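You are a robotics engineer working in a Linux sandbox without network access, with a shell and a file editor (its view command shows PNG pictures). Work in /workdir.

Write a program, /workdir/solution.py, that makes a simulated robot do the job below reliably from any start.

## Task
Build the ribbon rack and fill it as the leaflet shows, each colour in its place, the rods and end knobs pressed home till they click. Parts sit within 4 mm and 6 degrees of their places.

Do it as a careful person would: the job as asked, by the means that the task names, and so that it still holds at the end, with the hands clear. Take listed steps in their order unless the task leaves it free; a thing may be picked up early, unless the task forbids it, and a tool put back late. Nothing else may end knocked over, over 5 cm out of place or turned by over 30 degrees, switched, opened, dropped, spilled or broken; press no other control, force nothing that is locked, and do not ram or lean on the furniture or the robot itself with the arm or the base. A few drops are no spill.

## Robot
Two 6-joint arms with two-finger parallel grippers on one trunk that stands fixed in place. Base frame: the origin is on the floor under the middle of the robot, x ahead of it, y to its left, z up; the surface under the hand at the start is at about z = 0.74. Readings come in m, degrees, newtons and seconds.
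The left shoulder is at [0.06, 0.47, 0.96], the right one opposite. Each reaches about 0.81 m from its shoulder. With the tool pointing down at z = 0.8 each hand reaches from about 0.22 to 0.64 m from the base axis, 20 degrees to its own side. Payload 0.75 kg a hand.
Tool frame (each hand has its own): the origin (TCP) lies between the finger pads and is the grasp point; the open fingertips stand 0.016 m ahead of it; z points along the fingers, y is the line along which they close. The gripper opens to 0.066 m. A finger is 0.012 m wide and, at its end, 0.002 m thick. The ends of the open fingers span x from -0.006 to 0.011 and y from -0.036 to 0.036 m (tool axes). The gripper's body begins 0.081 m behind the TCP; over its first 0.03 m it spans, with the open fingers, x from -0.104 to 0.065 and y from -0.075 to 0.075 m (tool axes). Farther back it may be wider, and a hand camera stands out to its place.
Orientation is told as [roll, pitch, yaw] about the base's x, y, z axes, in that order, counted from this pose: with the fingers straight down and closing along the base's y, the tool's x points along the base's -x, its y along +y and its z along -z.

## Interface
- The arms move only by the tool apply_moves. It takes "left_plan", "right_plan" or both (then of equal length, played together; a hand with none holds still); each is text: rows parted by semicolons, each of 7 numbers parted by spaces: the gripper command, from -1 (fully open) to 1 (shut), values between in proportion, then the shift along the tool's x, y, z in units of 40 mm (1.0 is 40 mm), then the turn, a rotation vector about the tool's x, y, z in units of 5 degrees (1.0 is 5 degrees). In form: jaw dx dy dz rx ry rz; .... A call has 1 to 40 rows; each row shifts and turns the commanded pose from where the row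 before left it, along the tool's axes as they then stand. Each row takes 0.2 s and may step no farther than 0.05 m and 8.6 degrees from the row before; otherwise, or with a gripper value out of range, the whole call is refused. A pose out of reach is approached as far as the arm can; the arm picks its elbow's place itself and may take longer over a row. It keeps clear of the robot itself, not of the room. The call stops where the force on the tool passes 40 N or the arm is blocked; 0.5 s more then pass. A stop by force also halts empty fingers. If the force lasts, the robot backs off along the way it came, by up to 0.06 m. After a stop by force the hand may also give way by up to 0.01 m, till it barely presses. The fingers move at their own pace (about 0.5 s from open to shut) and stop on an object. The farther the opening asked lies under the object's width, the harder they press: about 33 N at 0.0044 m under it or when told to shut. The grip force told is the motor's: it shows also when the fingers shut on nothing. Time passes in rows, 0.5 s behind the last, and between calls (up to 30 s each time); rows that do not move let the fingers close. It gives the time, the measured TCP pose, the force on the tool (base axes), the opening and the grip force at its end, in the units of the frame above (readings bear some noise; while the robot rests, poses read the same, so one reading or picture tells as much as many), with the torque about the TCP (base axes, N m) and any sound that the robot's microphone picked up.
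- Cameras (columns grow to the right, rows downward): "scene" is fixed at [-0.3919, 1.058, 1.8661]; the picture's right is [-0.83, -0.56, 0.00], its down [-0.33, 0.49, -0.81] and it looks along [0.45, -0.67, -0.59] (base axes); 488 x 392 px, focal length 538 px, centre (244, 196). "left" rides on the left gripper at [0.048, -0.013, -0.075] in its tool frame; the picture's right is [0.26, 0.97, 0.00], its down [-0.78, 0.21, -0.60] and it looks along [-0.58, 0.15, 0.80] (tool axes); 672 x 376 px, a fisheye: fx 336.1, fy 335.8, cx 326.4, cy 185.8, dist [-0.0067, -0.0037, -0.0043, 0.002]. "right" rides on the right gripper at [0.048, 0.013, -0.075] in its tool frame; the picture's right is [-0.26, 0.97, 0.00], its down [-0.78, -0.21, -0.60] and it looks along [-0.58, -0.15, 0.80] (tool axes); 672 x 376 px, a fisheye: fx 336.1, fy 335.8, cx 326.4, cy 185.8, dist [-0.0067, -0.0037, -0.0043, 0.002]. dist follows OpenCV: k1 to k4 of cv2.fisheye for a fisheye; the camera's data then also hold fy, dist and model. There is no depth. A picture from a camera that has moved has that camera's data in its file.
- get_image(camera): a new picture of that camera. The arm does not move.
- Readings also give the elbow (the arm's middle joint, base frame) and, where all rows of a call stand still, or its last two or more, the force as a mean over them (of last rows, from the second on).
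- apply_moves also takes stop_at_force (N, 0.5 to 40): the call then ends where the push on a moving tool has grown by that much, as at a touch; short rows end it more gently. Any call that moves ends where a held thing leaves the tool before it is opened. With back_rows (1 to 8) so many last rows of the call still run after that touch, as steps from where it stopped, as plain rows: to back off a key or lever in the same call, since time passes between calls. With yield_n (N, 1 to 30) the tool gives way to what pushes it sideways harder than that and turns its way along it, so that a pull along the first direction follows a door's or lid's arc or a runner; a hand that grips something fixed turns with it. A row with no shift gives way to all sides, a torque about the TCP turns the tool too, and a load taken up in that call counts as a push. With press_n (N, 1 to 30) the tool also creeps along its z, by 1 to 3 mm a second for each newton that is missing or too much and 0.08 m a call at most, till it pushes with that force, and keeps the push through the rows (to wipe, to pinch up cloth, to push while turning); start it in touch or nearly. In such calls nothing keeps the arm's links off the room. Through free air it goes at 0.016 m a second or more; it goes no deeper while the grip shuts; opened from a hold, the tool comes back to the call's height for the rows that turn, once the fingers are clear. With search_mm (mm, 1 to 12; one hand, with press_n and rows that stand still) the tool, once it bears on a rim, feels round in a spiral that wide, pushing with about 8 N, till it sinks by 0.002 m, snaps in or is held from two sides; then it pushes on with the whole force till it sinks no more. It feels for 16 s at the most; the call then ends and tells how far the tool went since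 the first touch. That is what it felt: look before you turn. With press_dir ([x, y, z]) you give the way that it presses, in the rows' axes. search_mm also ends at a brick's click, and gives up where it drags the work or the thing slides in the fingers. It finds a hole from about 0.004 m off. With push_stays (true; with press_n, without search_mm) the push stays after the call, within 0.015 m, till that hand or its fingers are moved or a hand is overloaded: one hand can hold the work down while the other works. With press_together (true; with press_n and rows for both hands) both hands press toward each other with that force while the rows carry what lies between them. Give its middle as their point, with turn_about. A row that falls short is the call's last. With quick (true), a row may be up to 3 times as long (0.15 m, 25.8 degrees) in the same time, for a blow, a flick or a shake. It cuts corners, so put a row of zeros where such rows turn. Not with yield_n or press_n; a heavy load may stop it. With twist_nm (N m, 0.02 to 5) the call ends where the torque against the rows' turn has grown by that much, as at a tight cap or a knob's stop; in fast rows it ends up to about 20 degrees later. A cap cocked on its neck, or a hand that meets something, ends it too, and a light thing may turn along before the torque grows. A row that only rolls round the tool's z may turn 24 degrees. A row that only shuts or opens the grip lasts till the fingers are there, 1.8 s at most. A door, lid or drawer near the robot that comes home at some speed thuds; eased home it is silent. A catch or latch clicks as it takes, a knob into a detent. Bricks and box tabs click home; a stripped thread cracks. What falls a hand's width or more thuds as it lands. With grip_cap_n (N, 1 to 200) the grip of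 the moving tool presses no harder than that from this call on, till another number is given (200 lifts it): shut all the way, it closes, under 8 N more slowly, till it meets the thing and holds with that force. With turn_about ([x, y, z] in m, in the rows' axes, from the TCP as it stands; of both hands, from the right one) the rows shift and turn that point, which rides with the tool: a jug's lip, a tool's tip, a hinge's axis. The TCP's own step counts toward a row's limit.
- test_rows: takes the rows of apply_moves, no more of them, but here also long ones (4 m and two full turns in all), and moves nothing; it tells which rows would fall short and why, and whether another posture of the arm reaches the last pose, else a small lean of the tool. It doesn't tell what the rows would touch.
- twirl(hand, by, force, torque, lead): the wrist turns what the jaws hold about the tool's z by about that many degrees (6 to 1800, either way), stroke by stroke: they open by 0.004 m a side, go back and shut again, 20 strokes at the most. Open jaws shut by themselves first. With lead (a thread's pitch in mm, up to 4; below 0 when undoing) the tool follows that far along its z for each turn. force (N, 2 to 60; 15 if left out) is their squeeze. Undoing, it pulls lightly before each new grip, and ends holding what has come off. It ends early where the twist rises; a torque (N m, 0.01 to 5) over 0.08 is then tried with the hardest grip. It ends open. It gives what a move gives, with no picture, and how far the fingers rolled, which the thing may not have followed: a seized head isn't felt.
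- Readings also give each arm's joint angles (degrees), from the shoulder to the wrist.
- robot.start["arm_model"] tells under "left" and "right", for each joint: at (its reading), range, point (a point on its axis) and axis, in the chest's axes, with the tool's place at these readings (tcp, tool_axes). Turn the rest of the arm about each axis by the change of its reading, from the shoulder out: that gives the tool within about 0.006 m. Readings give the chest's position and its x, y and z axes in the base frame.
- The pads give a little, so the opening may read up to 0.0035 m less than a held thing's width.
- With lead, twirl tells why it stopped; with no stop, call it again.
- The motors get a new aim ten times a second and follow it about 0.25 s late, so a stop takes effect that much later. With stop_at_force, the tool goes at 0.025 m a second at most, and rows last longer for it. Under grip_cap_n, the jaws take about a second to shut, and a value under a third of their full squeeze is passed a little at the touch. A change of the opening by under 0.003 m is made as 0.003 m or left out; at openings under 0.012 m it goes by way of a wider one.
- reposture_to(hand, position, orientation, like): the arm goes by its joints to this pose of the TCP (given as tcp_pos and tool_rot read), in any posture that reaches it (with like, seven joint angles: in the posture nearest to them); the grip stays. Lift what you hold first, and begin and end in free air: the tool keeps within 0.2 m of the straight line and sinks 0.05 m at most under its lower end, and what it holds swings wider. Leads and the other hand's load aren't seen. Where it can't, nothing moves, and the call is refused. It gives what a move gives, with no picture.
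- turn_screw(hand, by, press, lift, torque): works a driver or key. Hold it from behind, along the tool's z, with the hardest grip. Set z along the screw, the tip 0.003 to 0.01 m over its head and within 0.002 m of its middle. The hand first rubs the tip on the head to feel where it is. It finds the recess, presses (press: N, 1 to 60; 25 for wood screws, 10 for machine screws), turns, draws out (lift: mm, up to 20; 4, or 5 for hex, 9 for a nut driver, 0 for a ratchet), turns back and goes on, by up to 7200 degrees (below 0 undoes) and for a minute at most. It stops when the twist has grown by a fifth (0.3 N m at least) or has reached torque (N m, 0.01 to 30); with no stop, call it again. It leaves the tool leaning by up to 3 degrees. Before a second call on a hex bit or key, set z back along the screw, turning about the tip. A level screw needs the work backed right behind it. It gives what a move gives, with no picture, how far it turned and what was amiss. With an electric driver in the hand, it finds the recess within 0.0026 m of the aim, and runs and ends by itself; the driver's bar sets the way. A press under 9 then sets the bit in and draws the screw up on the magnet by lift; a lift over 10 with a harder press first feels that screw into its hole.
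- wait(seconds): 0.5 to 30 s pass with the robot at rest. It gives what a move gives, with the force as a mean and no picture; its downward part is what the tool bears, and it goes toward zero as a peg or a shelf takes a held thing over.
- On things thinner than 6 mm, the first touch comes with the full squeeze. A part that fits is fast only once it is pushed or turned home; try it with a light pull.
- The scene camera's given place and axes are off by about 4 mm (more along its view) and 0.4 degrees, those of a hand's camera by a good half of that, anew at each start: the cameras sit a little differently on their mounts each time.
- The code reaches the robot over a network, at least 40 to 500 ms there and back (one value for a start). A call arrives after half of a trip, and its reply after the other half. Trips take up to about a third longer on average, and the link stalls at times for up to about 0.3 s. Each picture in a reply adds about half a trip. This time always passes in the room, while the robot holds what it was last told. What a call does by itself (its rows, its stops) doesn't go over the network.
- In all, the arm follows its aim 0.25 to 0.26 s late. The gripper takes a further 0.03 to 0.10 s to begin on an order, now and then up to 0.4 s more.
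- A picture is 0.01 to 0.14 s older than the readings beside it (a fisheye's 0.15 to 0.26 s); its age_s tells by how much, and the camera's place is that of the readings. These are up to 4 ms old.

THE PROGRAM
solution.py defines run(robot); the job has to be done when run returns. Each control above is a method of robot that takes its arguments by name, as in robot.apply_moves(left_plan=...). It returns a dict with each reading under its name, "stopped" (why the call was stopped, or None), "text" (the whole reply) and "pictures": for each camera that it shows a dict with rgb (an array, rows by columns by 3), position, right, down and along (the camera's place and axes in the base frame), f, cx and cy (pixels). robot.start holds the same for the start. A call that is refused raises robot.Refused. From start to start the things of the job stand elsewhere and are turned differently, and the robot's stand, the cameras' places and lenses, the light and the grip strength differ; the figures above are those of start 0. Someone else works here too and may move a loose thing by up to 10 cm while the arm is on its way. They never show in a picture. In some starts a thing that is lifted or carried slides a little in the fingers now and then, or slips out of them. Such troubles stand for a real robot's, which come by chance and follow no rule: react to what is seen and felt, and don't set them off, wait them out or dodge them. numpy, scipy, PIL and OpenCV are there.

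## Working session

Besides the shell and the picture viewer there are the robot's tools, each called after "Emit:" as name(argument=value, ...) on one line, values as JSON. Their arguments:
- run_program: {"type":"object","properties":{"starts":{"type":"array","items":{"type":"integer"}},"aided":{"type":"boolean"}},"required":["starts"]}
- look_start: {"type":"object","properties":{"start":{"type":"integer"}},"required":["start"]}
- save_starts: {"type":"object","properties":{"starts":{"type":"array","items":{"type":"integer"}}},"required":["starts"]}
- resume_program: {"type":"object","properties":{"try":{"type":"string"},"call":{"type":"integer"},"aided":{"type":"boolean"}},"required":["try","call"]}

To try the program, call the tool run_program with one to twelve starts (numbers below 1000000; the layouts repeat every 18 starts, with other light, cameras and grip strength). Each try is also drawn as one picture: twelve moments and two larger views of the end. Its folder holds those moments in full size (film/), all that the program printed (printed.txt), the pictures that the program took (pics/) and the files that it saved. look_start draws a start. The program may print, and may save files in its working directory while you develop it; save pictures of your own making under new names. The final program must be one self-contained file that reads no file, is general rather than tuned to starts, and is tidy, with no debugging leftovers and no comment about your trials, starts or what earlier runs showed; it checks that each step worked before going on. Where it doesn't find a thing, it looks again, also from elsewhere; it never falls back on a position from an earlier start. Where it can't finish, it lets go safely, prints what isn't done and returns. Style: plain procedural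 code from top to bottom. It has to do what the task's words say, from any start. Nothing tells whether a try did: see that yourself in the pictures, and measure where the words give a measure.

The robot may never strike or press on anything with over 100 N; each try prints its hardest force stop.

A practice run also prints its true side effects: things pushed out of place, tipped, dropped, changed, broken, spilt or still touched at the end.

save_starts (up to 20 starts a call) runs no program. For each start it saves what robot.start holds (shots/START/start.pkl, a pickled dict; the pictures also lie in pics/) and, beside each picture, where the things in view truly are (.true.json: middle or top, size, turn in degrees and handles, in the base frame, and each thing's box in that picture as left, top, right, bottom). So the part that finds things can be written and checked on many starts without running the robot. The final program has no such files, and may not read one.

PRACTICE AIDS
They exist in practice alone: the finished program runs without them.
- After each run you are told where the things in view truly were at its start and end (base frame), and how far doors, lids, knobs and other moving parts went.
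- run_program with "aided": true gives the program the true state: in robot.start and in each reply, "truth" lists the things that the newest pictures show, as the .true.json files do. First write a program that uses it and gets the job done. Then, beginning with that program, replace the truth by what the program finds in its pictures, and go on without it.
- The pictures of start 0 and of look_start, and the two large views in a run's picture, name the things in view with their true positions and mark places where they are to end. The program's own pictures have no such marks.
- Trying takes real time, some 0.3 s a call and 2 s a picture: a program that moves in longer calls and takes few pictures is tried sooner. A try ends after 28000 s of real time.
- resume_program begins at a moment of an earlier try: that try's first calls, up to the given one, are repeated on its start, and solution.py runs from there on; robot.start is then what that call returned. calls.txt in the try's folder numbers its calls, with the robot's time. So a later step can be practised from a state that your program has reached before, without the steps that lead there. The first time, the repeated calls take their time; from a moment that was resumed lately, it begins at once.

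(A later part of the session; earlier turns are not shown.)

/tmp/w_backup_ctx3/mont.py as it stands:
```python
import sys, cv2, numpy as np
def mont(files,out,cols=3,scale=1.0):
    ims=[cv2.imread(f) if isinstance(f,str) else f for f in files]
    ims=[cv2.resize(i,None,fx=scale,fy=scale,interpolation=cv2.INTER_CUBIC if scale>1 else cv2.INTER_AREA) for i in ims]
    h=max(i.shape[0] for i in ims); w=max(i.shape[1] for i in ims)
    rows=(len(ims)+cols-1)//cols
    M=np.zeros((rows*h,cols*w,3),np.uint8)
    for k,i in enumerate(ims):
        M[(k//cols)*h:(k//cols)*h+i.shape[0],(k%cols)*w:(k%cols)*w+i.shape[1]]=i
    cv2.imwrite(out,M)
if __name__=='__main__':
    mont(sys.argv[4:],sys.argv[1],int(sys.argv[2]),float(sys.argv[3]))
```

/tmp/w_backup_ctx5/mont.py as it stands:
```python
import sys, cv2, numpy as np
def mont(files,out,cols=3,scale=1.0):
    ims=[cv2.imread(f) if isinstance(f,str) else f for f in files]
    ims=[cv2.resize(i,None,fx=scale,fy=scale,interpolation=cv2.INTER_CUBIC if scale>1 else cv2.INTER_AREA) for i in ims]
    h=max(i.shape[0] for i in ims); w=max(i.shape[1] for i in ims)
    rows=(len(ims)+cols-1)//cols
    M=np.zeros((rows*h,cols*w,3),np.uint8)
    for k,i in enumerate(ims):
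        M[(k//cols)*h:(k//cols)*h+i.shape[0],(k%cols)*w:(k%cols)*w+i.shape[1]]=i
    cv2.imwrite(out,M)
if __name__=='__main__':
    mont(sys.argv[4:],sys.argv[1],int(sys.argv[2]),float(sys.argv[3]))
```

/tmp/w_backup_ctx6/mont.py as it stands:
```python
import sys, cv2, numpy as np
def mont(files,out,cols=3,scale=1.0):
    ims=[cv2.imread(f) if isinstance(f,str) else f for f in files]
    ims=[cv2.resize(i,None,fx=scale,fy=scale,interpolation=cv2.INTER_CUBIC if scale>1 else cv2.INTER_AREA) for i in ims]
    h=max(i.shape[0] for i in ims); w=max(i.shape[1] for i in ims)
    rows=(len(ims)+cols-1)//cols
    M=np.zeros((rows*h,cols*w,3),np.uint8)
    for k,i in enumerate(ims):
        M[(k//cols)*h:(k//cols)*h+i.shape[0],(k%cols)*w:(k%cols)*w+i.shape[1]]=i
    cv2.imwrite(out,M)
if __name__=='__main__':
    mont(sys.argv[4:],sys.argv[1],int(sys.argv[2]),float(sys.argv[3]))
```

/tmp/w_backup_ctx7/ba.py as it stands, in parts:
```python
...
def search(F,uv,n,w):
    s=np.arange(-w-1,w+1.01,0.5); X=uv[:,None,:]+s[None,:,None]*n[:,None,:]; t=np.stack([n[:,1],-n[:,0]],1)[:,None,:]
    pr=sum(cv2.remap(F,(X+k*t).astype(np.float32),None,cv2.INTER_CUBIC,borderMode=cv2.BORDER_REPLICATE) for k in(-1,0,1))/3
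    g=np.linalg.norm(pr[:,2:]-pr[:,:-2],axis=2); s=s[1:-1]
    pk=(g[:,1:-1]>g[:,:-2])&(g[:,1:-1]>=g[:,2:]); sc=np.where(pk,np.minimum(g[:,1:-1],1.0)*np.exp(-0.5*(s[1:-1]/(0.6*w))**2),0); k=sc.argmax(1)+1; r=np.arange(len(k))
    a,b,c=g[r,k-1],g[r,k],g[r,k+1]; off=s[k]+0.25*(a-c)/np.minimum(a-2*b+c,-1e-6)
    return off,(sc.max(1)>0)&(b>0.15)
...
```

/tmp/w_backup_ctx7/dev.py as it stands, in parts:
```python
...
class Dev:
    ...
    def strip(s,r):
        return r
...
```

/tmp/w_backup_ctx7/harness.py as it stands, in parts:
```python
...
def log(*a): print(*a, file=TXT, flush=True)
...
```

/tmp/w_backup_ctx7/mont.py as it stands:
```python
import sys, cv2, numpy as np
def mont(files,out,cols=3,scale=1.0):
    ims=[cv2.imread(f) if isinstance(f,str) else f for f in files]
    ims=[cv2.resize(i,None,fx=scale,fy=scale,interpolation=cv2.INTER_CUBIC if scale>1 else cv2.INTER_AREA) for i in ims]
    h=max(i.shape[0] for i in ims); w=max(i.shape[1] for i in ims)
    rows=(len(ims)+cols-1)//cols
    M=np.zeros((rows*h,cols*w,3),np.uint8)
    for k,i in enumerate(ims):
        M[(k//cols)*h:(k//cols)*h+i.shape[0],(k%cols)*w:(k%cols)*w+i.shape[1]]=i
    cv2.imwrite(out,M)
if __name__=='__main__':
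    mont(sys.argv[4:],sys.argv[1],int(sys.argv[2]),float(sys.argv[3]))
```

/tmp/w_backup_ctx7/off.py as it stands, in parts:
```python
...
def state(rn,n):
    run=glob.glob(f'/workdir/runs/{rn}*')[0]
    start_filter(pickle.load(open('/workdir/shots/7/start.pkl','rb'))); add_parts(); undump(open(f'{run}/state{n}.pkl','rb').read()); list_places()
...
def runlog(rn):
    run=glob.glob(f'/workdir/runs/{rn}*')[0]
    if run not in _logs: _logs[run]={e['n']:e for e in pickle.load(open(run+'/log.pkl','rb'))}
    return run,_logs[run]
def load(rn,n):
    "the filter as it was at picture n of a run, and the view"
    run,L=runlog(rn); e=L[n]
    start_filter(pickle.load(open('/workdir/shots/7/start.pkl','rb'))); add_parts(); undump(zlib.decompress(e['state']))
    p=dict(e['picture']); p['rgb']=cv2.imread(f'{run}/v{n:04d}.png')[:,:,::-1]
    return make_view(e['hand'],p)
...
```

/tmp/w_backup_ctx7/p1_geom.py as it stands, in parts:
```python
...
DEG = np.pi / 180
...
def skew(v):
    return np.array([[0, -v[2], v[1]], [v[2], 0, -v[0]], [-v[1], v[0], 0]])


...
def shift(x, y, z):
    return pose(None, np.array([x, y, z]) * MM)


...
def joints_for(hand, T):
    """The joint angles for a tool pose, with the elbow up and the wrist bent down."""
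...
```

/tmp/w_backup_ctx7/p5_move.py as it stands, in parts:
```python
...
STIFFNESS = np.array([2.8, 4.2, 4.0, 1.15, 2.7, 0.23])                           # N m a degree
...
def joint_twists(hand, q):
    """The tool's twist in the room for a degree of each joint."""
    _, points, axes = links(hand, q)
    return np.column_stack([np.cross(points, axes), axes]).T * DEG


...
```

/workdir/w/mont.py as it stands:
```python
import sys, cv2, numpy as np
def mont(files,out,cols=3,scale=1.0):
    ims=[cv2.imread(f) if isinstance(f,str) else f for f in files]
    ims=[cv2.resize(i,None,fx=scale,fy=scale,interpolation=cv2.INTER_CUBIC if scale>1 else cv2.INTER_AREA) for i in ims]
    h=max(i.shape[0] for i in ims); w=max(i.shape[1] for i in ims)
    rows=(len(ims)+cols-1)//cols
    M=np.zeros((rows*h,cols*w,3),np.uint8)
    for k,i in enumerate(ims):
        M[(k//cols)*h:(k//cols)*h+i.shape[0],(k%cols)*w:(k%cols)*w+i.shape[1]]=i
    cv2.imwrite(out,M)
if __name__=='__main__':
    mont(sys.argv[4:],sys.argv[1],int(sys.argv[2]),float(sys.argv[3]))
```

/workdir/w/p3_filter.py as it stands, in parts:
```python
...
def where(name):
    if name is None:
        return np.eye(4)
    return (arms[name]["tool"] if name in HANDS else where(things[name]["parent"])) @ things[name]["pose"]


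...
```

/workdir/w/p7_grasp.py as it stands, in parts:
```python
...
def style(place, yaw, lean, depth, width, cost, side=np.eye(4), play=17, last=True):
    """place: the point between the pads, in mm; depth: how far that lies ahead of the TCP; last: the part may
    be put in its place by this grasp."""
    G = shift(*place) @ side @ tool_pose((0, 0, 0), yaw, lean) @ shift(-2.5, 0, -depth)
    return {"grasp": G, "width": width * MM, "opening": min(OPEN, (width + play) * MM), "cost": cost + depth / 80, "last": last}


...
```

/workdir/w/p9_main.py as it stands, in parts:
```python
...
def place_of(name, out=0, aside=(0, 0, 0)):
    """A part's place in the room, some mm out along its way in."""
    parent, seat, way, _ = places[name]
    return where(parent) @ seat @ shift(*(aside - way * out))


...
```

```bash
cd /workdir; for s in 235 237 238 241 244 250 247; do echo "--- $s"; sed -n '/== done knob 3/,$p' runs/027_start$s/log.txt | grep -E "step|lined|entered|seated|placed|TROUBLE|STOP|GIVEN" | cut -c1-150 | head -14; done
```

```text
--- 235
step left bar merit 0.59 G [  0.  61.   7.  98.  98. -45.] q [ 55.  51.  78. -30.  93. 150.]
step right bar merit 0.36 G [  -0.  -57.    8. -114.  114.   24.] q [  37.   28.   83.   55.   72. -102.]
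   lined up bar [ 0.8  0.1 -0.   0.4 -0.2  0.2] hold [ -50.    -0.    30.6  114.4 -114.4  -23.6]
   entered bar 4.5 3.2 [ 0.3  1.5  8.8 -0.4 -0.2  0.1]
   entered bar 8.5 6.9 [ 0.4  0.2  5.1 -0.3 -0.2  0.1]
   seated bar [ 0.3  0.4 -0.1 -0.2 -0.1 -0. ]
   placed bar 91/0.93 [ 0.5  0.4  0.   0.   0.  -0.1] base [396.7 -42.4 768.1   0.1  -0.1  -9.2]
--- 237
step left bar merit 0.9 G [ -0. -58.   8. 127. 127.   0.] q [ 41.  28. 107.   1.  45. -14.]
   lined up bar [0.2 0.  0.7 0.2 0.1 0.2] hold [ 57.8  -0.1   8.8 127.3 127.1   0.5]
   entered bar 4.5 3.9 [ 0.3 -0.3  8.1  1.1  0.3 -0.1]
   entered bar 8.5 8.6 [ 0.5 -0.6  3.4  0.1  0.2 -0.2]
   seated bar [ 0.3 -0.7  3.5  0.1  0.1  0.1]
TROUBLE bar the bar stops short of its place
step left bar merit 1 G [  0. -58.   9. 127. 127.  -0.] q [ 26. -24. 121.  -1.  73.   6.]
   lined up bar [-0.8  0.9 -1.6 -0.3  0.  -0.3] hold [  57.7    0.1    8.2 -126.7 -126.8   -0. ]
   entered bar 4.5 0.9 [ 1.2 -1.3 11.1 -0.1 -0.4  0.2]
   lined up bar [ 0.5 -1.3  1.1 -0.5 -0.2 -0.2] hold [  57.7    0.1    8.1 -126.7 -126.7    0. ]
   entered bar 4.5 2.5 [ 0.5 -0.4  9.5 -0.1 -0.3 -0.2]
   entered bar 8.5 8.7 [-0.1  0.1  3.3  0.2  0.1 -0.2]
   seated bar [ 0.1 -0.2 -0.7  0.1  0.1 -0.1]
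   placed bar 65/0.97 [ 0.1  0.2 -0.4  0.4 -0.2 -0.1] base [390.1 -40.6 768.2   0.   -0.1 -13.9]
--- 238
step left bar merit 0.47 G [  0.  57.   8. 114. 114. -24.] q [  24.   17.  139.   74.   21. -120.]
TROUBLE bar the bar is not where it was
step left bar merit 0.63 G [-11. -21.   0. -69.  69. -69.] q [ 44.  25. 121.  -1.  34. -30.]
step right bar merit 0.68 G [  0.  59.   8. 106. 106. -35.] q [ 54.  13.  85.   4.  53. -97.]
   lined up bar [-0.1 -0.1 -1.9 -0.9  0.2 -0.2] hold [ -40.5   -0.6   41.9  106.5 -105.   -35.3]
   entered bar 4.5 0.6 [ 0.6  0.5 11.4  0.2 -0.1 -0.1]
   lined up bar [ 0.1 -0.4  0.5 -0.  -0.2  0. ] hold [ -40.4   -0.4   42.1  106.2 -104.9  -35. ]
   entered bar 4.5 -1.0 [ 2.2  1.5 13.   0.5 -0.6 -0.3]
   lined up bar [ 0.5  1.   0.4 -0.7 -0.1 -0.4] hold [ -40.2   -0.8   42.5  106.  -104.   -35.8]
   entered bar 4.5 -0.8 [ 0.4  0.1 12.8  0.4 -0.1 -0.2]
   lined up bar [ 1.3  1.   0.   0.2 -0.1  0.2] hold [ -40.2   -0.8   42.6  106.1 -104.1  -35.6]
   entered bar 4.5 -1.7 [ 2.2  1.8 13.7  1.3 -0.3  0.4]
   lined up bar [-1.9 -0.8 -1.2 -0.8  0.  -0.2] hold [ -40.3   -0.7   42.7  106.1 -104.5  -35.4]
   entered bar 4.5 1.0 [-0.5 -0.4 11.   0.1 -0.   0.2]
--- 241
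step left bar merit 0.48 G [ -0. -61.   7. -98.  98.  45.] q [  12.   27.  134.   84.   50. -157.]
step right bar merit 0.47 G [  0.  59.   8. 106. 106. -35.] q [  35.   28.   85.   62.   74. -107.]
   lined up bar [-0.   0.5  0.7 -1.   0.2 -0.1] hold [ -42.1   -0.5   41.8  105.9 -104.7  -36. ]
   entered bar 4.5 0.0 [-0.1  0.7 12.  -0.6  0.3  0.2]
   lined up bar [-1.  -0.3  0.5 -0.   0.3  0. ] hold [ -41.3   -0.5   42.3  105.2 -103.6  -36.4]
   entered bar 4.5 -0.5 [-0.2  1.5 12.5  0.   0.6  0.4]
   lined up bar [-0.  -1.   1.  -0.3  0.2 -0.2] hold [ -40.6   -0.6   42.8  104.7 -102.4  -36.3]
   entered bar 4.5 0.4 [-0.5 -0.5 11.6 -0.4  0.2  0.1]
   lined up bar [ 0.   1.3 -1.  -0.   0.1 -0.3] hold [ -40.3   -1.3   43.6  104.7 -101.1  -37.3]
   entered bar 4.5 -1.7 [ 1.   2.1 13.7  0.8 -0.  -0.1]
   lined up bar [-1.   1.4  1.1  0.4 -0.4 -0.1] hold [ -40.3   -1.4   43.5  104.9 -101.3  -37.8]
   entered bar 4.5 -1.6 [-1.4  3.1 13.6  0.7 -0.2  0.1]
   lined up bar [ 0.5  0.3 -0.2  0.   0.5  0.1] hold [ -40.3   -1.5   43.6  104.8 -101.2  -38. ]
   entered bar 4.5 -1.7 [ 0.9  3.1 13.7  0.8 -0.1  0.1]
--- 244
step left bar merit 0.6 G [ -0. -61.   7. -98.  98.  45.] q [ 50.  45.  90. -33.  86. 151.]
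step right bar merit 0.45 G [  0.  59.   8. 106. 106. -35.] q [  35.   28.   85.   62.   74. -107.]
   lined up bar [ 0.1 -0.5 -1.  -1.3 -0.  -0.5] hold [ -42.7   -0.7   41.7  105.9 -104.3  -36.5]
   entered bar 4.5 0.8 [ 0.4  0.  11.2 -0.3  0.5  0.2]
   lined up bar [ 0.9 -1.2  0.6  0.7  0.4 -0. ] hold [ -42.1   -0.4   41.7  105.3 -104.   -36. ]
   entered bar 4.5 0.7 [ 0.4 -0.1 11.3 -0.4  0.2 -0. ]
   lined up bar [ 0.3 -1.8 -1.1 -0.1  0.2 -0.2] hold [ -41.7   -0.4   41.8  104.9 -103.2  -36.1]
   entered bar 4.5 0.5 [-0.1 -0.7 11.5 -0.3  0.3  0. ]
   lined up bar [-0.3 -1.  -0.9 -0.5  0.1 -0.3] hold [ -41.4   -0.7   42.6  104.6 -102.1  -36.3]
   entered bar 4.5 0.5 [ 0.8  0.3 11.5 -0.8  0.   0.2]
   lined up bar [-1.4 -0.8 -0.5  0.   0.4  0.3] hold [ -40.7   -0.5   43.   103.8 -101.4  -37. ]
   entered bar 4.5 0.1 [-0.5 -0.7 11.9 -0.1  0.   0.3]
   lined up bar [ 1.2  0.3  0.1 -0.5 -0.1 -0.6] hold [ -40.    -0.9   43.7  103.4 -100.2  -37.8]
   entered bar 4.5 -1.5 [ 1.9  2.2 13.5  0.7 -0.2 -0.4]
--- 250
step right bar merit 0.6 G [   0.  -55.    8. -121.  121.   13.] q [ 64.  52.  59.   7.  58. -32.]
   lined up bar [ 1.4 -1.2  0.5 -0.2 -0.2 -0.2] hold [ -49.8   -0.7   23.3  119.7 -118.5  -16.5]
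   entered bar 4.5 4.6 [-0.2 -0.5  7.4  0.2  0.2  0.1]
   entered bar 8.5 9.1 [ 0.3 -0.1  2.9  0.1 -0.1  0.1]
   seated bar [-0.4  0.  -0.7  0.  -0.1  0. ]
   placed bar 100/0.96 [ 0.1 -0.  -0.2  0.4  0.2  0.2] base [ 364.5 -120.8  768.2    0.     0.    -8.3]
--- 247
step left bar merit 0.64 G [  0.  61.   7.  98.  98. -45.] q [  -7.   32.  120.   61.   60. -148.]
step right bar merit 0.54 G [  -0.  -59.    8. -106.  106.   35.] q [  35.   28.   85.   62.   74. -107.]
   lined up bar [-0.2 -0.5  0.8  0.   0.5 -0. ] hold [ -43.    -0.1   41.4  105.9 -105.7  -35.5]
   entered bar 4.5 1.0 [-0.1 -0.1 11.   0.3  0.3  0. ]
   lined up bar [ 0.4 -0.3  1.   0.2  0.4 -0. ] hold [ -43.1   -0.3   41.5  106.2 -105.6  -35.3]
   entered bar 4.5 1.2 [-0.1 -0.2 10.8  0.3  0.3  0.1]
   entered bar 8.5 1.2 [ 0.9  1.  10.8  0.1  0.7  0.1]
   lined up bar [ 0.  -2.3  1.5  0.4  0.2  0.3] hold [ -43.2   -0.2   41.3  106.  -105.   -34.3]
   entered bar 4.5 0.8 [ 0.8 -0.1 11.2  0.3  0.2 -0. ]
   lined up bar [-0.5 -0.8 -0.7  0.   0.3  0.2] hold [ -43.3   -0.3   41.2  106.2 -105.   -33.8]
   entered bar 4.5 0.4 [ 1.2 -0.2 11.6  0.1  0.2  0.2]
   lined up bar [ 0.1  0.1  0.5  0.3 -0.2  0. ] hold [ -43.4   -0.3   41.6  106.2 -105.   -33.8]
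   entered bar 4.5 0.5 [-0.7  0.5 11.5  0.3 -0.2  0.2]
   lined up bar [ 0.8  0.1  0.9  0.2 -0.1  0.2] hold [ -43.4   -0.3   40.6  106.4 -105.3  -33.6]
```

```bash
cd /workdir; sed -n '/== held bar/,$p' runs/027_start244/log.txt | cut -c1-170 | head -26; cat w/sh.py | head -20
```

```text
== held bar call 668
  #669 l t1149 n6 at [288. 123. 897.] err [-0.6 -0.3  0.2 -0.1 -0.1 -0.1] F [1.2, -1.2, 2.8] gap 66.1 g 0.1
  #670 l see mat:41/0.95 tray:47/0.96 base:152/0.95 bar:17/0.88 up:72/0.99 s2:24/0.79 s3:10/0.90 s4:20/1.00 s5:17/0.88 s6:21/0.90 s8:24/0.92 s9:24/0.88 s10:21/0.95 s11:17
  #671 r t1152 n6 at [ 306. -102.  841.] err [ 0.7  0.3 -1.7  0.1  0.1  0.2] F [3.9, 4.5, 0.7] gap 12.9 g 33.0
  #672 l see mat:41/1.00 tray:24/0.92 base:150/0.97 bar:74/0.91 up:71/0.99 s2:15/0.87 s3:11/0.91 s4:20/1.00 s5:17/0.88 s6:21/0.90 s8:13/1.00 s9:15/0.87 s10:21/0.95 s11:12
  #673 r see f1:67/0.82 base:76/1.00 bar:46/0.90 up:27/0.96 knob1:30/0.93 s6:6/1.00 s8:34/1.00 s10:8/0.88 s11:9/1.00
  #674 r t1155 n3 at [ 304. -102.  815.] err [-0.4 -0.8  0.6  0.   0.2  0. ] F [0.4, -0.2, 2.2] gap 12.9 g 33.1
  #675 l see mat:42/0.98 tray:38/0.95 base:148/0.95 bar:68/0.93 up:72/0.99 s2:24/0.71 s3:10/1.00 s4:20/1.00 s5:17/1.00 s6:21/0.90 s8:24/0.92 s9:24/0.88 s10:21/0.95 s11:17
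  #676 r see f-1:65/0.82 base:83/0.99 bar:49/0.94 up:27/1.00 knob1:9/0.89 s2:7/1.00 s6:15/0.80 s8:19/1.00 s9:12/1.00 s11:23/0.87
   lined up bar [ 0.1 -0.5 -1.  -1.3 -0.  -0.5] hold [ -42.7   -0.7   41.7  105.9 -104.3  -36.5]
  #677 r t1158 n4 at [ 306. -101.  806.] err [ 0.7  0.2  3.5  0.5 -0.  -0.2] F [-2.9, -5.7, 10.0] gap 12.9 g 32.9
  #678 l see mat:42/0.95 tray:33/0.94 base:143/0.96 bar:60/0.88 up:72/0.99 s2:24/0.71 s3:10/1.00 s4:20/1.00 s5:17/0.94 s6:21/0.95 s8:24/0.88 s9:24/0.88 s10:21/0.90 s11:17
  #679 r see base:81/0.96 bar:48/0.82 up:29/1.00 s2:8/1.00 s6:16/0.50 s8:14/1.00 s9:16/1.00 s11:25/0.84
   entered bar 4.5 0.8 [ 0.4  0.  11.2 -0.3  0.5  0.2]
  #680 r t1161 n3 at [ 306. -101.  820.] err [ 0.2  0.7 -0.9 -0.1  0.   0. ] F [-0.4, -0.6, 0.3] gap 12.9 g 33.0
  #681 r t1163 n1 at [ 306. -102.  814.] err [ 1.1 -0.1  0.4  0.1  0.  -0.1] F [1.1, -0.3, 1.3] gap 12.9 g 32.6
  #682 l see mat:43/0.98 tray:38/0.92 base:145/0.97 bar:69/0.85 up:71/0.99 s2:24/0.79 s3:10/1.00 s4:20/1.00 s5:17/0.88 s6:21/0.95 s8:22/0.95 s9:24/0.92 s10:21/0.95 s11:17
  #683 r see f-1:65/0.71 base:84/0.98 bar:45/0.91 up:31/0.87 knob1:9/0.89 s2:8/1.00 s6:15/0.67 s8:22/1.00 s9:14/1.00 s11:23/0.91
   lined up bar [ 0.9 -1.2  0.6  0.7  0.4 -0. ] hold [ -42.1   -0.4   41.7  105.3 -104.   -36. ]
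  #684 r t1166 n4 at [ 305. -101.  807.] err [ 0.7 -0.1  3.7  0.1  0.  -0.2] F [-8.6, -14.6, 13.9] gap 12.9 g 32.9
  #685 l see mat:42/0.98 tray:33/0.97 base:143/0.96 bar:59/0.89 up:71/0.99 s2:24/0.62 s3:10/1.00 s4:20/1.00 s5:17/0.88 s6:21/0.86 s8:24/0.92 s9:24/0.88 s10:21/0.86 s11:17
  #686 r see f-1:65/0.85 base:83/1.00 bar:49/0.84 up:28/1.00 s2:8/1.00 s6:16/0.56 s8:15/1.00 s9:16/1.00 s11:26/0.85
   entered bar 4.5 0.7 [ 0.4 -0.1 11.3 -0.4  0.2 -0. ]
  #687 r t1169 n3 at [ 305. -101.  820.] err [ 0.3  0.8 -1.5 -0.1  0.1  0. ] F [0.5, 0.4, -0.6] gap 12.9 g 33.2
  #688 r t1170 n1 at [ 305. -102.  813.] err [ 0.2 -0.5 -0.7 -0.  -0.2 -0.2] F [0.2, 0.3, 1.6] gap 12.9 g 32.9
  #689 l see mat:42/1.00 tray:37/0.97 base:146/0.96 bar:67/0.88 up:71/0.99 s2:24/0.79 s3:11/1.00 s4:20/1.00 s5:17/0.94 s6:20/0.95 s8:24/0.92 s9:23/0.87 s10:21/1.00 s11:17
"""sh.py RUN cols scale call.. : overlays of a run's pictures -> a.png"""
import sys,glob,pickle,cv2,numpy as np
from mont import mont
run=glob.glob(f'/workdir/runs/{sys.argv[1]}*')[0]; L={e['n']:e for e in pickle.load(open(run+'/log.pkl','rb'))}
sc=float(sys.argv[3]); ims=[]
for a in sys.argv[4:]:
    n=int(a.rstrip('p')); e=L[n]; im=cv2.resize(cv2.imread(f'{run}/v{n:04d}.png'),None,fx=sc,fy=sc,interpolation=cv2.INTER_CUBIC)
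    if not a.endswith('p'):
      for m in e.get('marks',{}).values():
        for u0,u1,k,g in m: cv2.circle(im,(int((u0+.5)*sc*8-4),int((u1+.5)*sc*8-4)),8,((0,255,0) if k!=1 else (255,255,0)) if g else ((0,0,255) if k!=1 else (255,0,255)),-1,cv2.LINE_AA,3)
    if e['hand']!='scene': im=cv2.rotate(im,cv2.ROTATE_180)
    cv2.putText(im,f"{n} {e['hand']}",(5,18),0,0.6,(0,255,255),1); ims.append(im)
mont(ims,'/workdir/w/a.png',int(sys.argv[2]),1)
```

```bash
cd /workdir/w; python3 sh.py 027_start244 2 1.2 675p 676p 678 679; cat z.py
```

```text
"""z.py RUN scale call:x,y,w,h[:gain] .. : zoomed crops (coordinates in the rotated picture) -> a.png"""
import sys,glob,pickle,cv2,numpy as np
from mont import mont
run=glob.glob(f'/workdir/runs/{sys.argv[1]}*')[0]; L={e['n']:e for e in pickle.load(open(run+'/log.pkl','rb'))}
sc=float(sys.argv[2]); ims=[]
for a in sys.argv[3:]:
    p=a.split(':'); n=int(p[0]); x,y,w,h=map(int,p[1].split(',')); g=float(p[2]) if len(p)>2 else 1
    im=cv2.resize(np.clip(cv2.imread(f'{run}/v{n:04d}.png')*g,0,255).astype(np.uint8),None,fx=sc,fy=sc,interpolation=cv2.INTER_CUBIC)
    for m in L[n].get('marks',{}).values():
        for u0,u1,k,gd in m[:,:4]: cv2.circle(im,(int((u0+.5)*sc*8-4),int((u1+.5)*sc*8-4)),12,((0,255,0) if k!=1 else (255,255,0)) if gd else ((0,0,255) if k!=1 else (255,0,255)),-1,cv2.LINE_AA,3)
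    im=cv2.rotate(im,cv2.ROTATE_180)[int(y*sc):int((y+h)*sc),int(x*sc):int((x+w)*sc)]; ims.append(np.ascontiguousarray(im))
mont(ims,'/workdir/w/a.png',min(len(ims),3),1)
```

View /workdir/w/a.png

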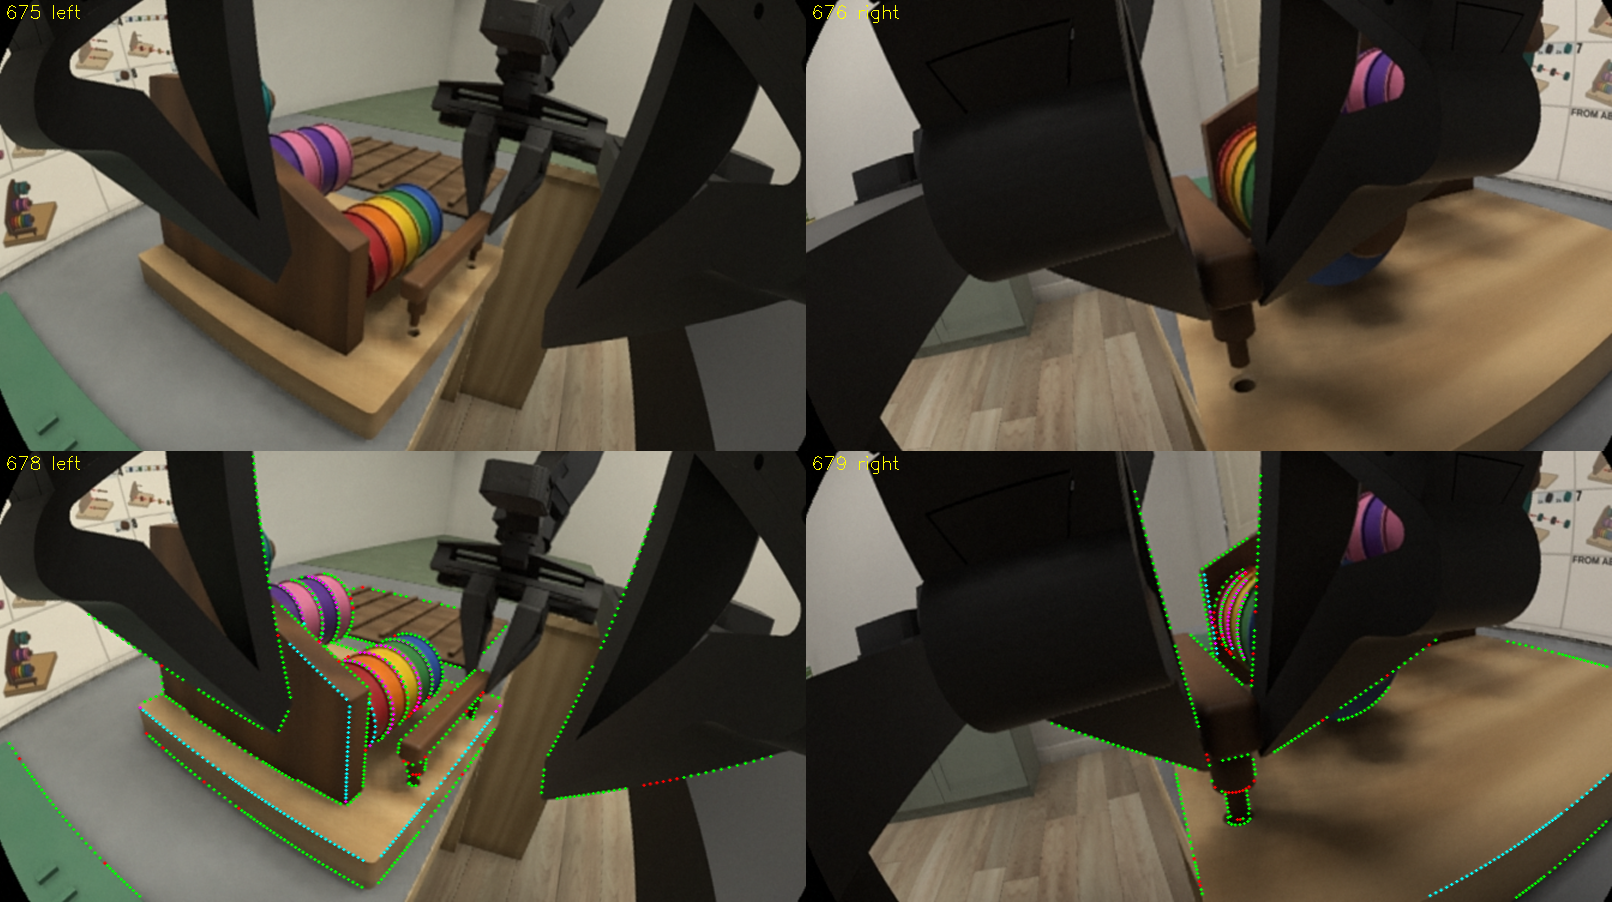

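```bash
cd /workdir/w; cat > z2.py <<'EOF'
"""z2.py RUN scale call:x,y,w,h[:gain] .. : raw crops above, with marks below -> a.png"""
import sys,glob,pickle,cv2,numpy as np
from mont import mont
run=glob.glob(f'/workdir/runs/{sys.argv[1]}*')[0]; L={e['n']:e for e in pickle.load(open(run+'/log.pkl','rb'))}
sc=float(sys.argv[2]); ims=[[],[]]
for a in sys.argv[3:]:
  for mk in (0,1):
    p=a.split(':'); n=int(p[0]); x,y,w,h=map(int,p[1].split(',')); g=float(p[2]) if len(p)>2 else 1
    im=cv2.resize(np.clip(cv2.imread(f'{run}/v{n:04d}.png')*g,0,255).astype(np.uint8),None,fx=sc,fy=sc,interpolation=cv2.INTER_CUBIC)
    for m in L[n].get('marks',{}).values() if mk else ():
        for u0,u1,k,gd in m[:,:4]: cv2.circle(im,(int((u0+.5)*sc*8-4),int((u1+.5)*sc*8-4)),12,((0,255,0) if k!=1 else (255,255,0)) if gd else ((0,0,255) if k!=1 else (255,0,255)),-1,cv2.LINE_AA,3)
    im=cv2.rotate(im,cv2.ROTATE_180)[int(y*sc):int((y+h)*sc),int(x*sc):int((x+w)*sc)]; ims[mk].append(np.ascontiguousarray(im))
mont(ims[0]+ims[1],'/workdir/w/a.png',len(ims[0]),1)
EOF
python3 z2.py 027_start244 5 676:330,255,60,80:2 679:330,255,60,80:2 675:320,215,60,80:1.5 678:320,215,60,80:1.5
```

```text
(no output)
```

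View /workdir/w/a.png

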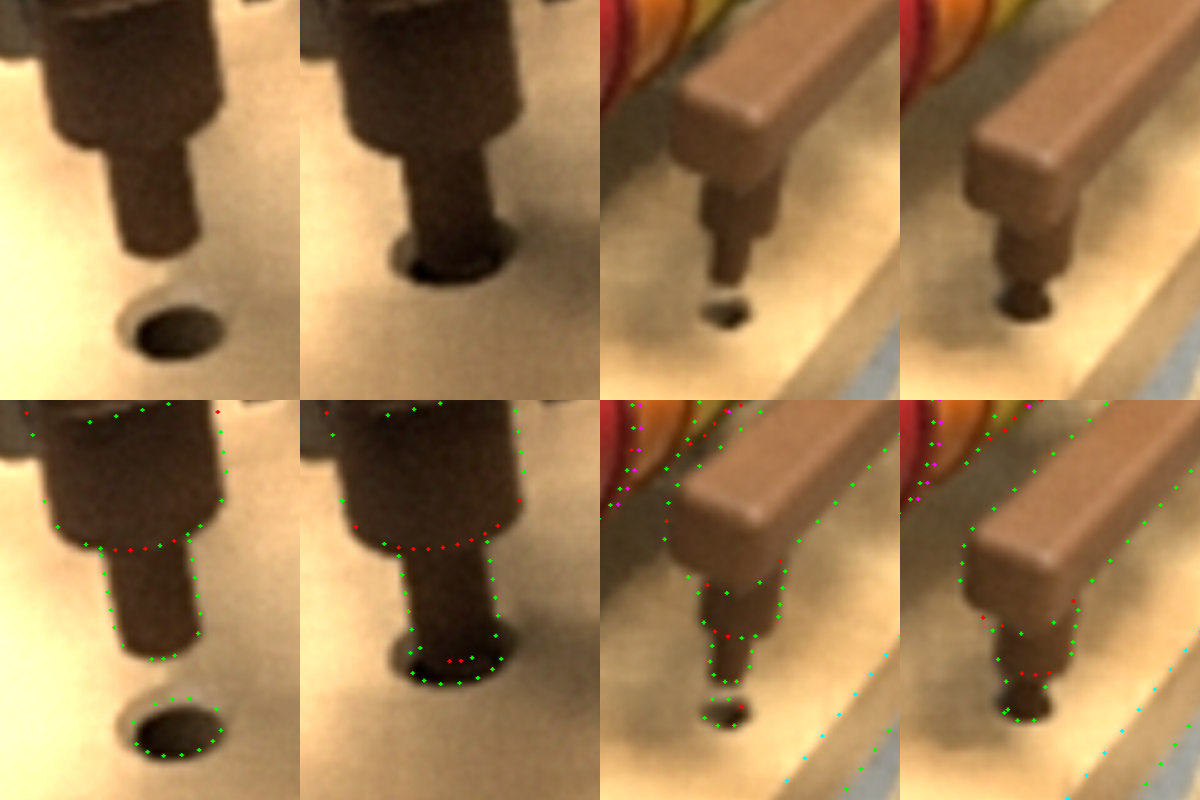

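```bash
cd /workdir; for f in runs/027*/log.txt; do echo ${f:14:3} $(grep "lined up" $f | awk '{n=$3; if($3=="rod"||$3=="knob") n=$3 $4; c[n]++} END{for(k in c) print k":"c[k]}' | sort); done
cat > w/t23.py <<'EOF'
from off import *
import re
for rn in sys.argv[1:]:
    run,L=runlog(rn); txt=open(run+'/log.txt').read().split('\n')
    i0=[i for i,l in enumerate(txt) if '== held bar' in l][0]
    last=None
    for i,l in enumerate(txt[i0:]):
        if re.match(r'  #\d+ [lr] t',l): last=l
        if 'entered bar' in l or 'seated bar' in l: print(rn[-3:],l.strip()[:70].ljust(70),re.search(r'err.*F \[.*?\]',last).group(0))
EOF
cd w; python3 t23.py 027_start244 | head -22; python3 - <<'EOF'
from off import *
state('027_start244',668)
for hand,y,lean in (('right',-56,37),('right',-56,24),('right',-56,12),('right',-56,0),('left',56,0),('left',56,12)):
    T=place_of('bar')@style((0,y,0),90,lean,8,13.8,0)['grasp']; q=joints_for(hand,T); J=joint_twists(hand,q); p=(place_of('bar')@shift(0,y*50/56,-33))[:3,3]
    Jp=J[:3]-skew(p)@J[3:]; C=Jp@np.diag(1/DEG/STIFFNESS)@Jp.T*1e3
    R=where('base')[:3,:3]; C=R.T@C@R
    print(hand,lean,'mm per N down',C@-Z,'N per mm down',np.linalg.inv(C)@-Z)
EOF
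```

```text
235 bar:1 knob1:1 knob2:1 knob3:1 rod1:1 rod2:1 rod3:2 spool:12 upright:3
236 knob1:1 knob2:1 knob3:1 rod1:1 rod2:1 rod3:2 spool:12 upright:1
237 bar:3 knob1:1 knob2:2 knob3:2 rod1:1 rod2:1 rod3:1 spool:13 upright:1
238 bar:7 knob1:1 knob2:1 knob3:1 rod1:1 rod2:1 rod3:1 spool:12 upright:1
241 bar:16 knob1:1 knob2:1 knob3:1 rod1:1 rod2:1 rod3:1 spool:12 upright:1
243 bar:28 knob1:5 knob2:5 knob3:9 rod1:1 rod2:1 rod3:5 spool:12 upright:1
244 bar:20 knob1:1 knob2:6 knob3:5 rod1:1 rod2:1 rod3:3 spool:12 upright:1
245 bar:25 knob1:1 knob2:1 knob3:1 rod1:1 rod2:1 rod3:1 spool:12 upright:2
246 bar:6 knob1:1 knob2:1 knob3:1 rod1:1 rod2:1 rod3:1 spool:12 upright:1
247 bar:7 knob1:1 knob2:1 knob3:1 rod1:1 rod2:1 rod3:2 spool:12 upright:1
249 bar:23 knob1:2 knob2:2 knob3:1 rod1:1 rod2:1 rod3:1 spool:12 upright:2
250 bar:1 knob1:1 knob2:6 knob3:1 rod1:1 rod2:2 rod3:5 spool:12 upright:1
244 entered bar 4.5 0.8 [ 0.4  0.  11.2 -0.3  0.5  0.2]                    err [ 0.7  0.2  3.5  0.5 -0.  -0.2] F [-2.9, -5.7, 10.0]
244 entered bar 4.5 0.7 [ 0.4 -0.1 11.3 -0.4  0.2 -0. ]                    err [ 0.7 -0.1  3.7  0.1  0.  -0.2] F [-8.6, -14.6, 13.9]
244 entered bar 4.5 0.5 [-0.1 -0.7 11.5 -0.3  0.3  0. ]                    err [ 0.3  0.3  3.9  0.2 -0.1 -0.1] F [-8.4, -15.5, 14.6]
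244 entered bar 4.5 0.5 [ 0.8  0.3 11.5 -0.8  0.   0.2]                    err [ 0.1  0.2  4.1  0.2 -0.   0.1] F [-10.1, -14.3, 14.6]
244 entered bar 4.5 0.1 [-0.5 -0.7 11.9 -0.1  0.   0.3]                    err [ 1.2  0.8  4.4  0.3 -0.3  0.1] F [-8.2, -14.3, 13.7]
244 entered bar 4.5 -1.5 [ 1.9  2.2 13.5  0.7 -0.2 -0.4]                   err [ 1.7  0.6  5.   0.5 -0.3 -0.4] F [0.2, -1.1, 7.3]
244 entered bar 4.5 0.8 [ 0.3 -1.1 11.2 -0.6 -0.2  0.1]                    err [ 0.7  0.9  3.9  0.3 -0.2 -0.1] F [-6.6, -13.3, 11.4]
244 entered bar 4.5 -1.1 [ 3.5  2.6 13.1  0.5 -0.3 -0.2]                   err [ 1.6  1.6  5.   0.4 -0.4 -0.3] F [-5.4, -5.2, 7.2]
244 entered bar 4.5 -1.4 [-1.2  3.3 13.4  0.4 -0.2 -0.3]                   err [ 0.9  2.2  5.2  0.6 -0.3 -0.1] F [-3.8, -5.2, 8.5]
244 entered bar 4.5 0.5 [-0.   0.2 11.5 -0.2 -0.1  0.3]                    err [ 0.4  0.5  3.8  0.3 -0.3  0. ] F [-6.4, -14.4, 12.8]
244 entered bar 4.5 1.2 [-0.5 -0.4 10.8 -0.2  0.1 -0.1]                    err [-0.7 -0.5  2.9  0.1  0.   0.1] F [-7.3, -15.0, 13.0]
244 entered bar 8.5 0.1 [ 0.2  1.5 11.9  0.5  0.4  0.9]                    err [ 1.6  1.3  6.6  0.8 -0.2  0.2] F [-10.1, -16.9, 18.0]
244 entered bar 4.5 -1.3 [ 1.4  3.1 13.3  0.7 -0.1  0. ]                   err [ 1.6  2.7  5.   0.7 -0.2 -0. ] F [-5.4, -5.4, 9.4]
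244 entered bar 4.5 -0.1 [ 0.   0.  12.1 -0.1  0.   0.6]                   err [-0.3  0.9  4.2  0.2 -0.   0.2] F [-9.9, -15.1, 15.0]
244 entered bar 4.5 8.8 [ 0.8  5.8  3.2 -7.4 -0.7 -0.3]                    err [ 1.7  1.2  4.4  0.5 -0.4  0.2] F [-8.0, -13.9, 14.3]
244 entered bar 8.5 -4.0 [-1.3 -3.7 16.   7.5 -0.5  1.1]                   err [-0.   1.3  4.6  0.5 -0.2  0. ] F [-0.6, -1.2, 6.5]
244 entered bar 4.5 -1.5 [ 1.1  4.1 13.5  0.9  0.2 -0. ]                   err [ 1.5  2.5  4.9  0.9  0.  -0.1] F [-4.1, -5.3, 9.3]
244 entered bar 4.5 8.4 [ 0.5  4.6  3.6 -6.6 -0.6 -0.1]                    err [ 0.9  1.8  3.5  0.7 -0.3  0.1] F [-8.3, -12.0, 12.4]
244 entered bar 8.5 1.2 [-0.2 -0.4 10.8  1.   0.2  0.7]                    err [ 0.7  2.2  5.3  0.7 -0.1 -0.1] F [-2.7, -4.3, 10.8]
244 entered bar 4.5 -1.6 [ 1.4  3.9 13.6  0.9 -0.   0.3]                   err [0.6 2.9 4.7 0.8 0.  0.2] F [-4.7, -4.6, 7.9]
244 entered bar 4.5 -1.4 [-2.1  3.9 13.4  0.6 -0.1  0. ]                   err [ 0.7  2.7  4.9  0.7 -0.2  0.1] F [-3.2, -4.9, 9.5]
244 entered bar 4.5 1.3 [ 0.4 -1.3 10.7 -0.1  0.4 -0.1]                    err [ 0.4 -0.4  3.   0.3  0.1 -0. ] F [-3.8, -6.0, 10.7]
right 37 mm per N down [-0.46 -0.8  -1.17] N per mm down [ 0.8   1.98 -2.52]
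right 24 mm per N down [-0.52 -0.83 -1.17] N per mm down [ 0.64  1.56 -2.25]
right 12 mm per N down [-0.44 -0.84 -1.14] N per mm down [ 0.57  1.22 -1.98]
right 0 mm per N down [-0.37 -0.75 -1.09] N per mm down [ 0.48  0.97 -1.74]
left 0 mm per N down [-0.53  0.74 -1.5 ] N per mm down [ 0.58 -0.81 -1.27]
left 12 mm per N down [-0.49  0.61 -1.46] N per mm down [ 0.51 -0.69 -1.14]
```

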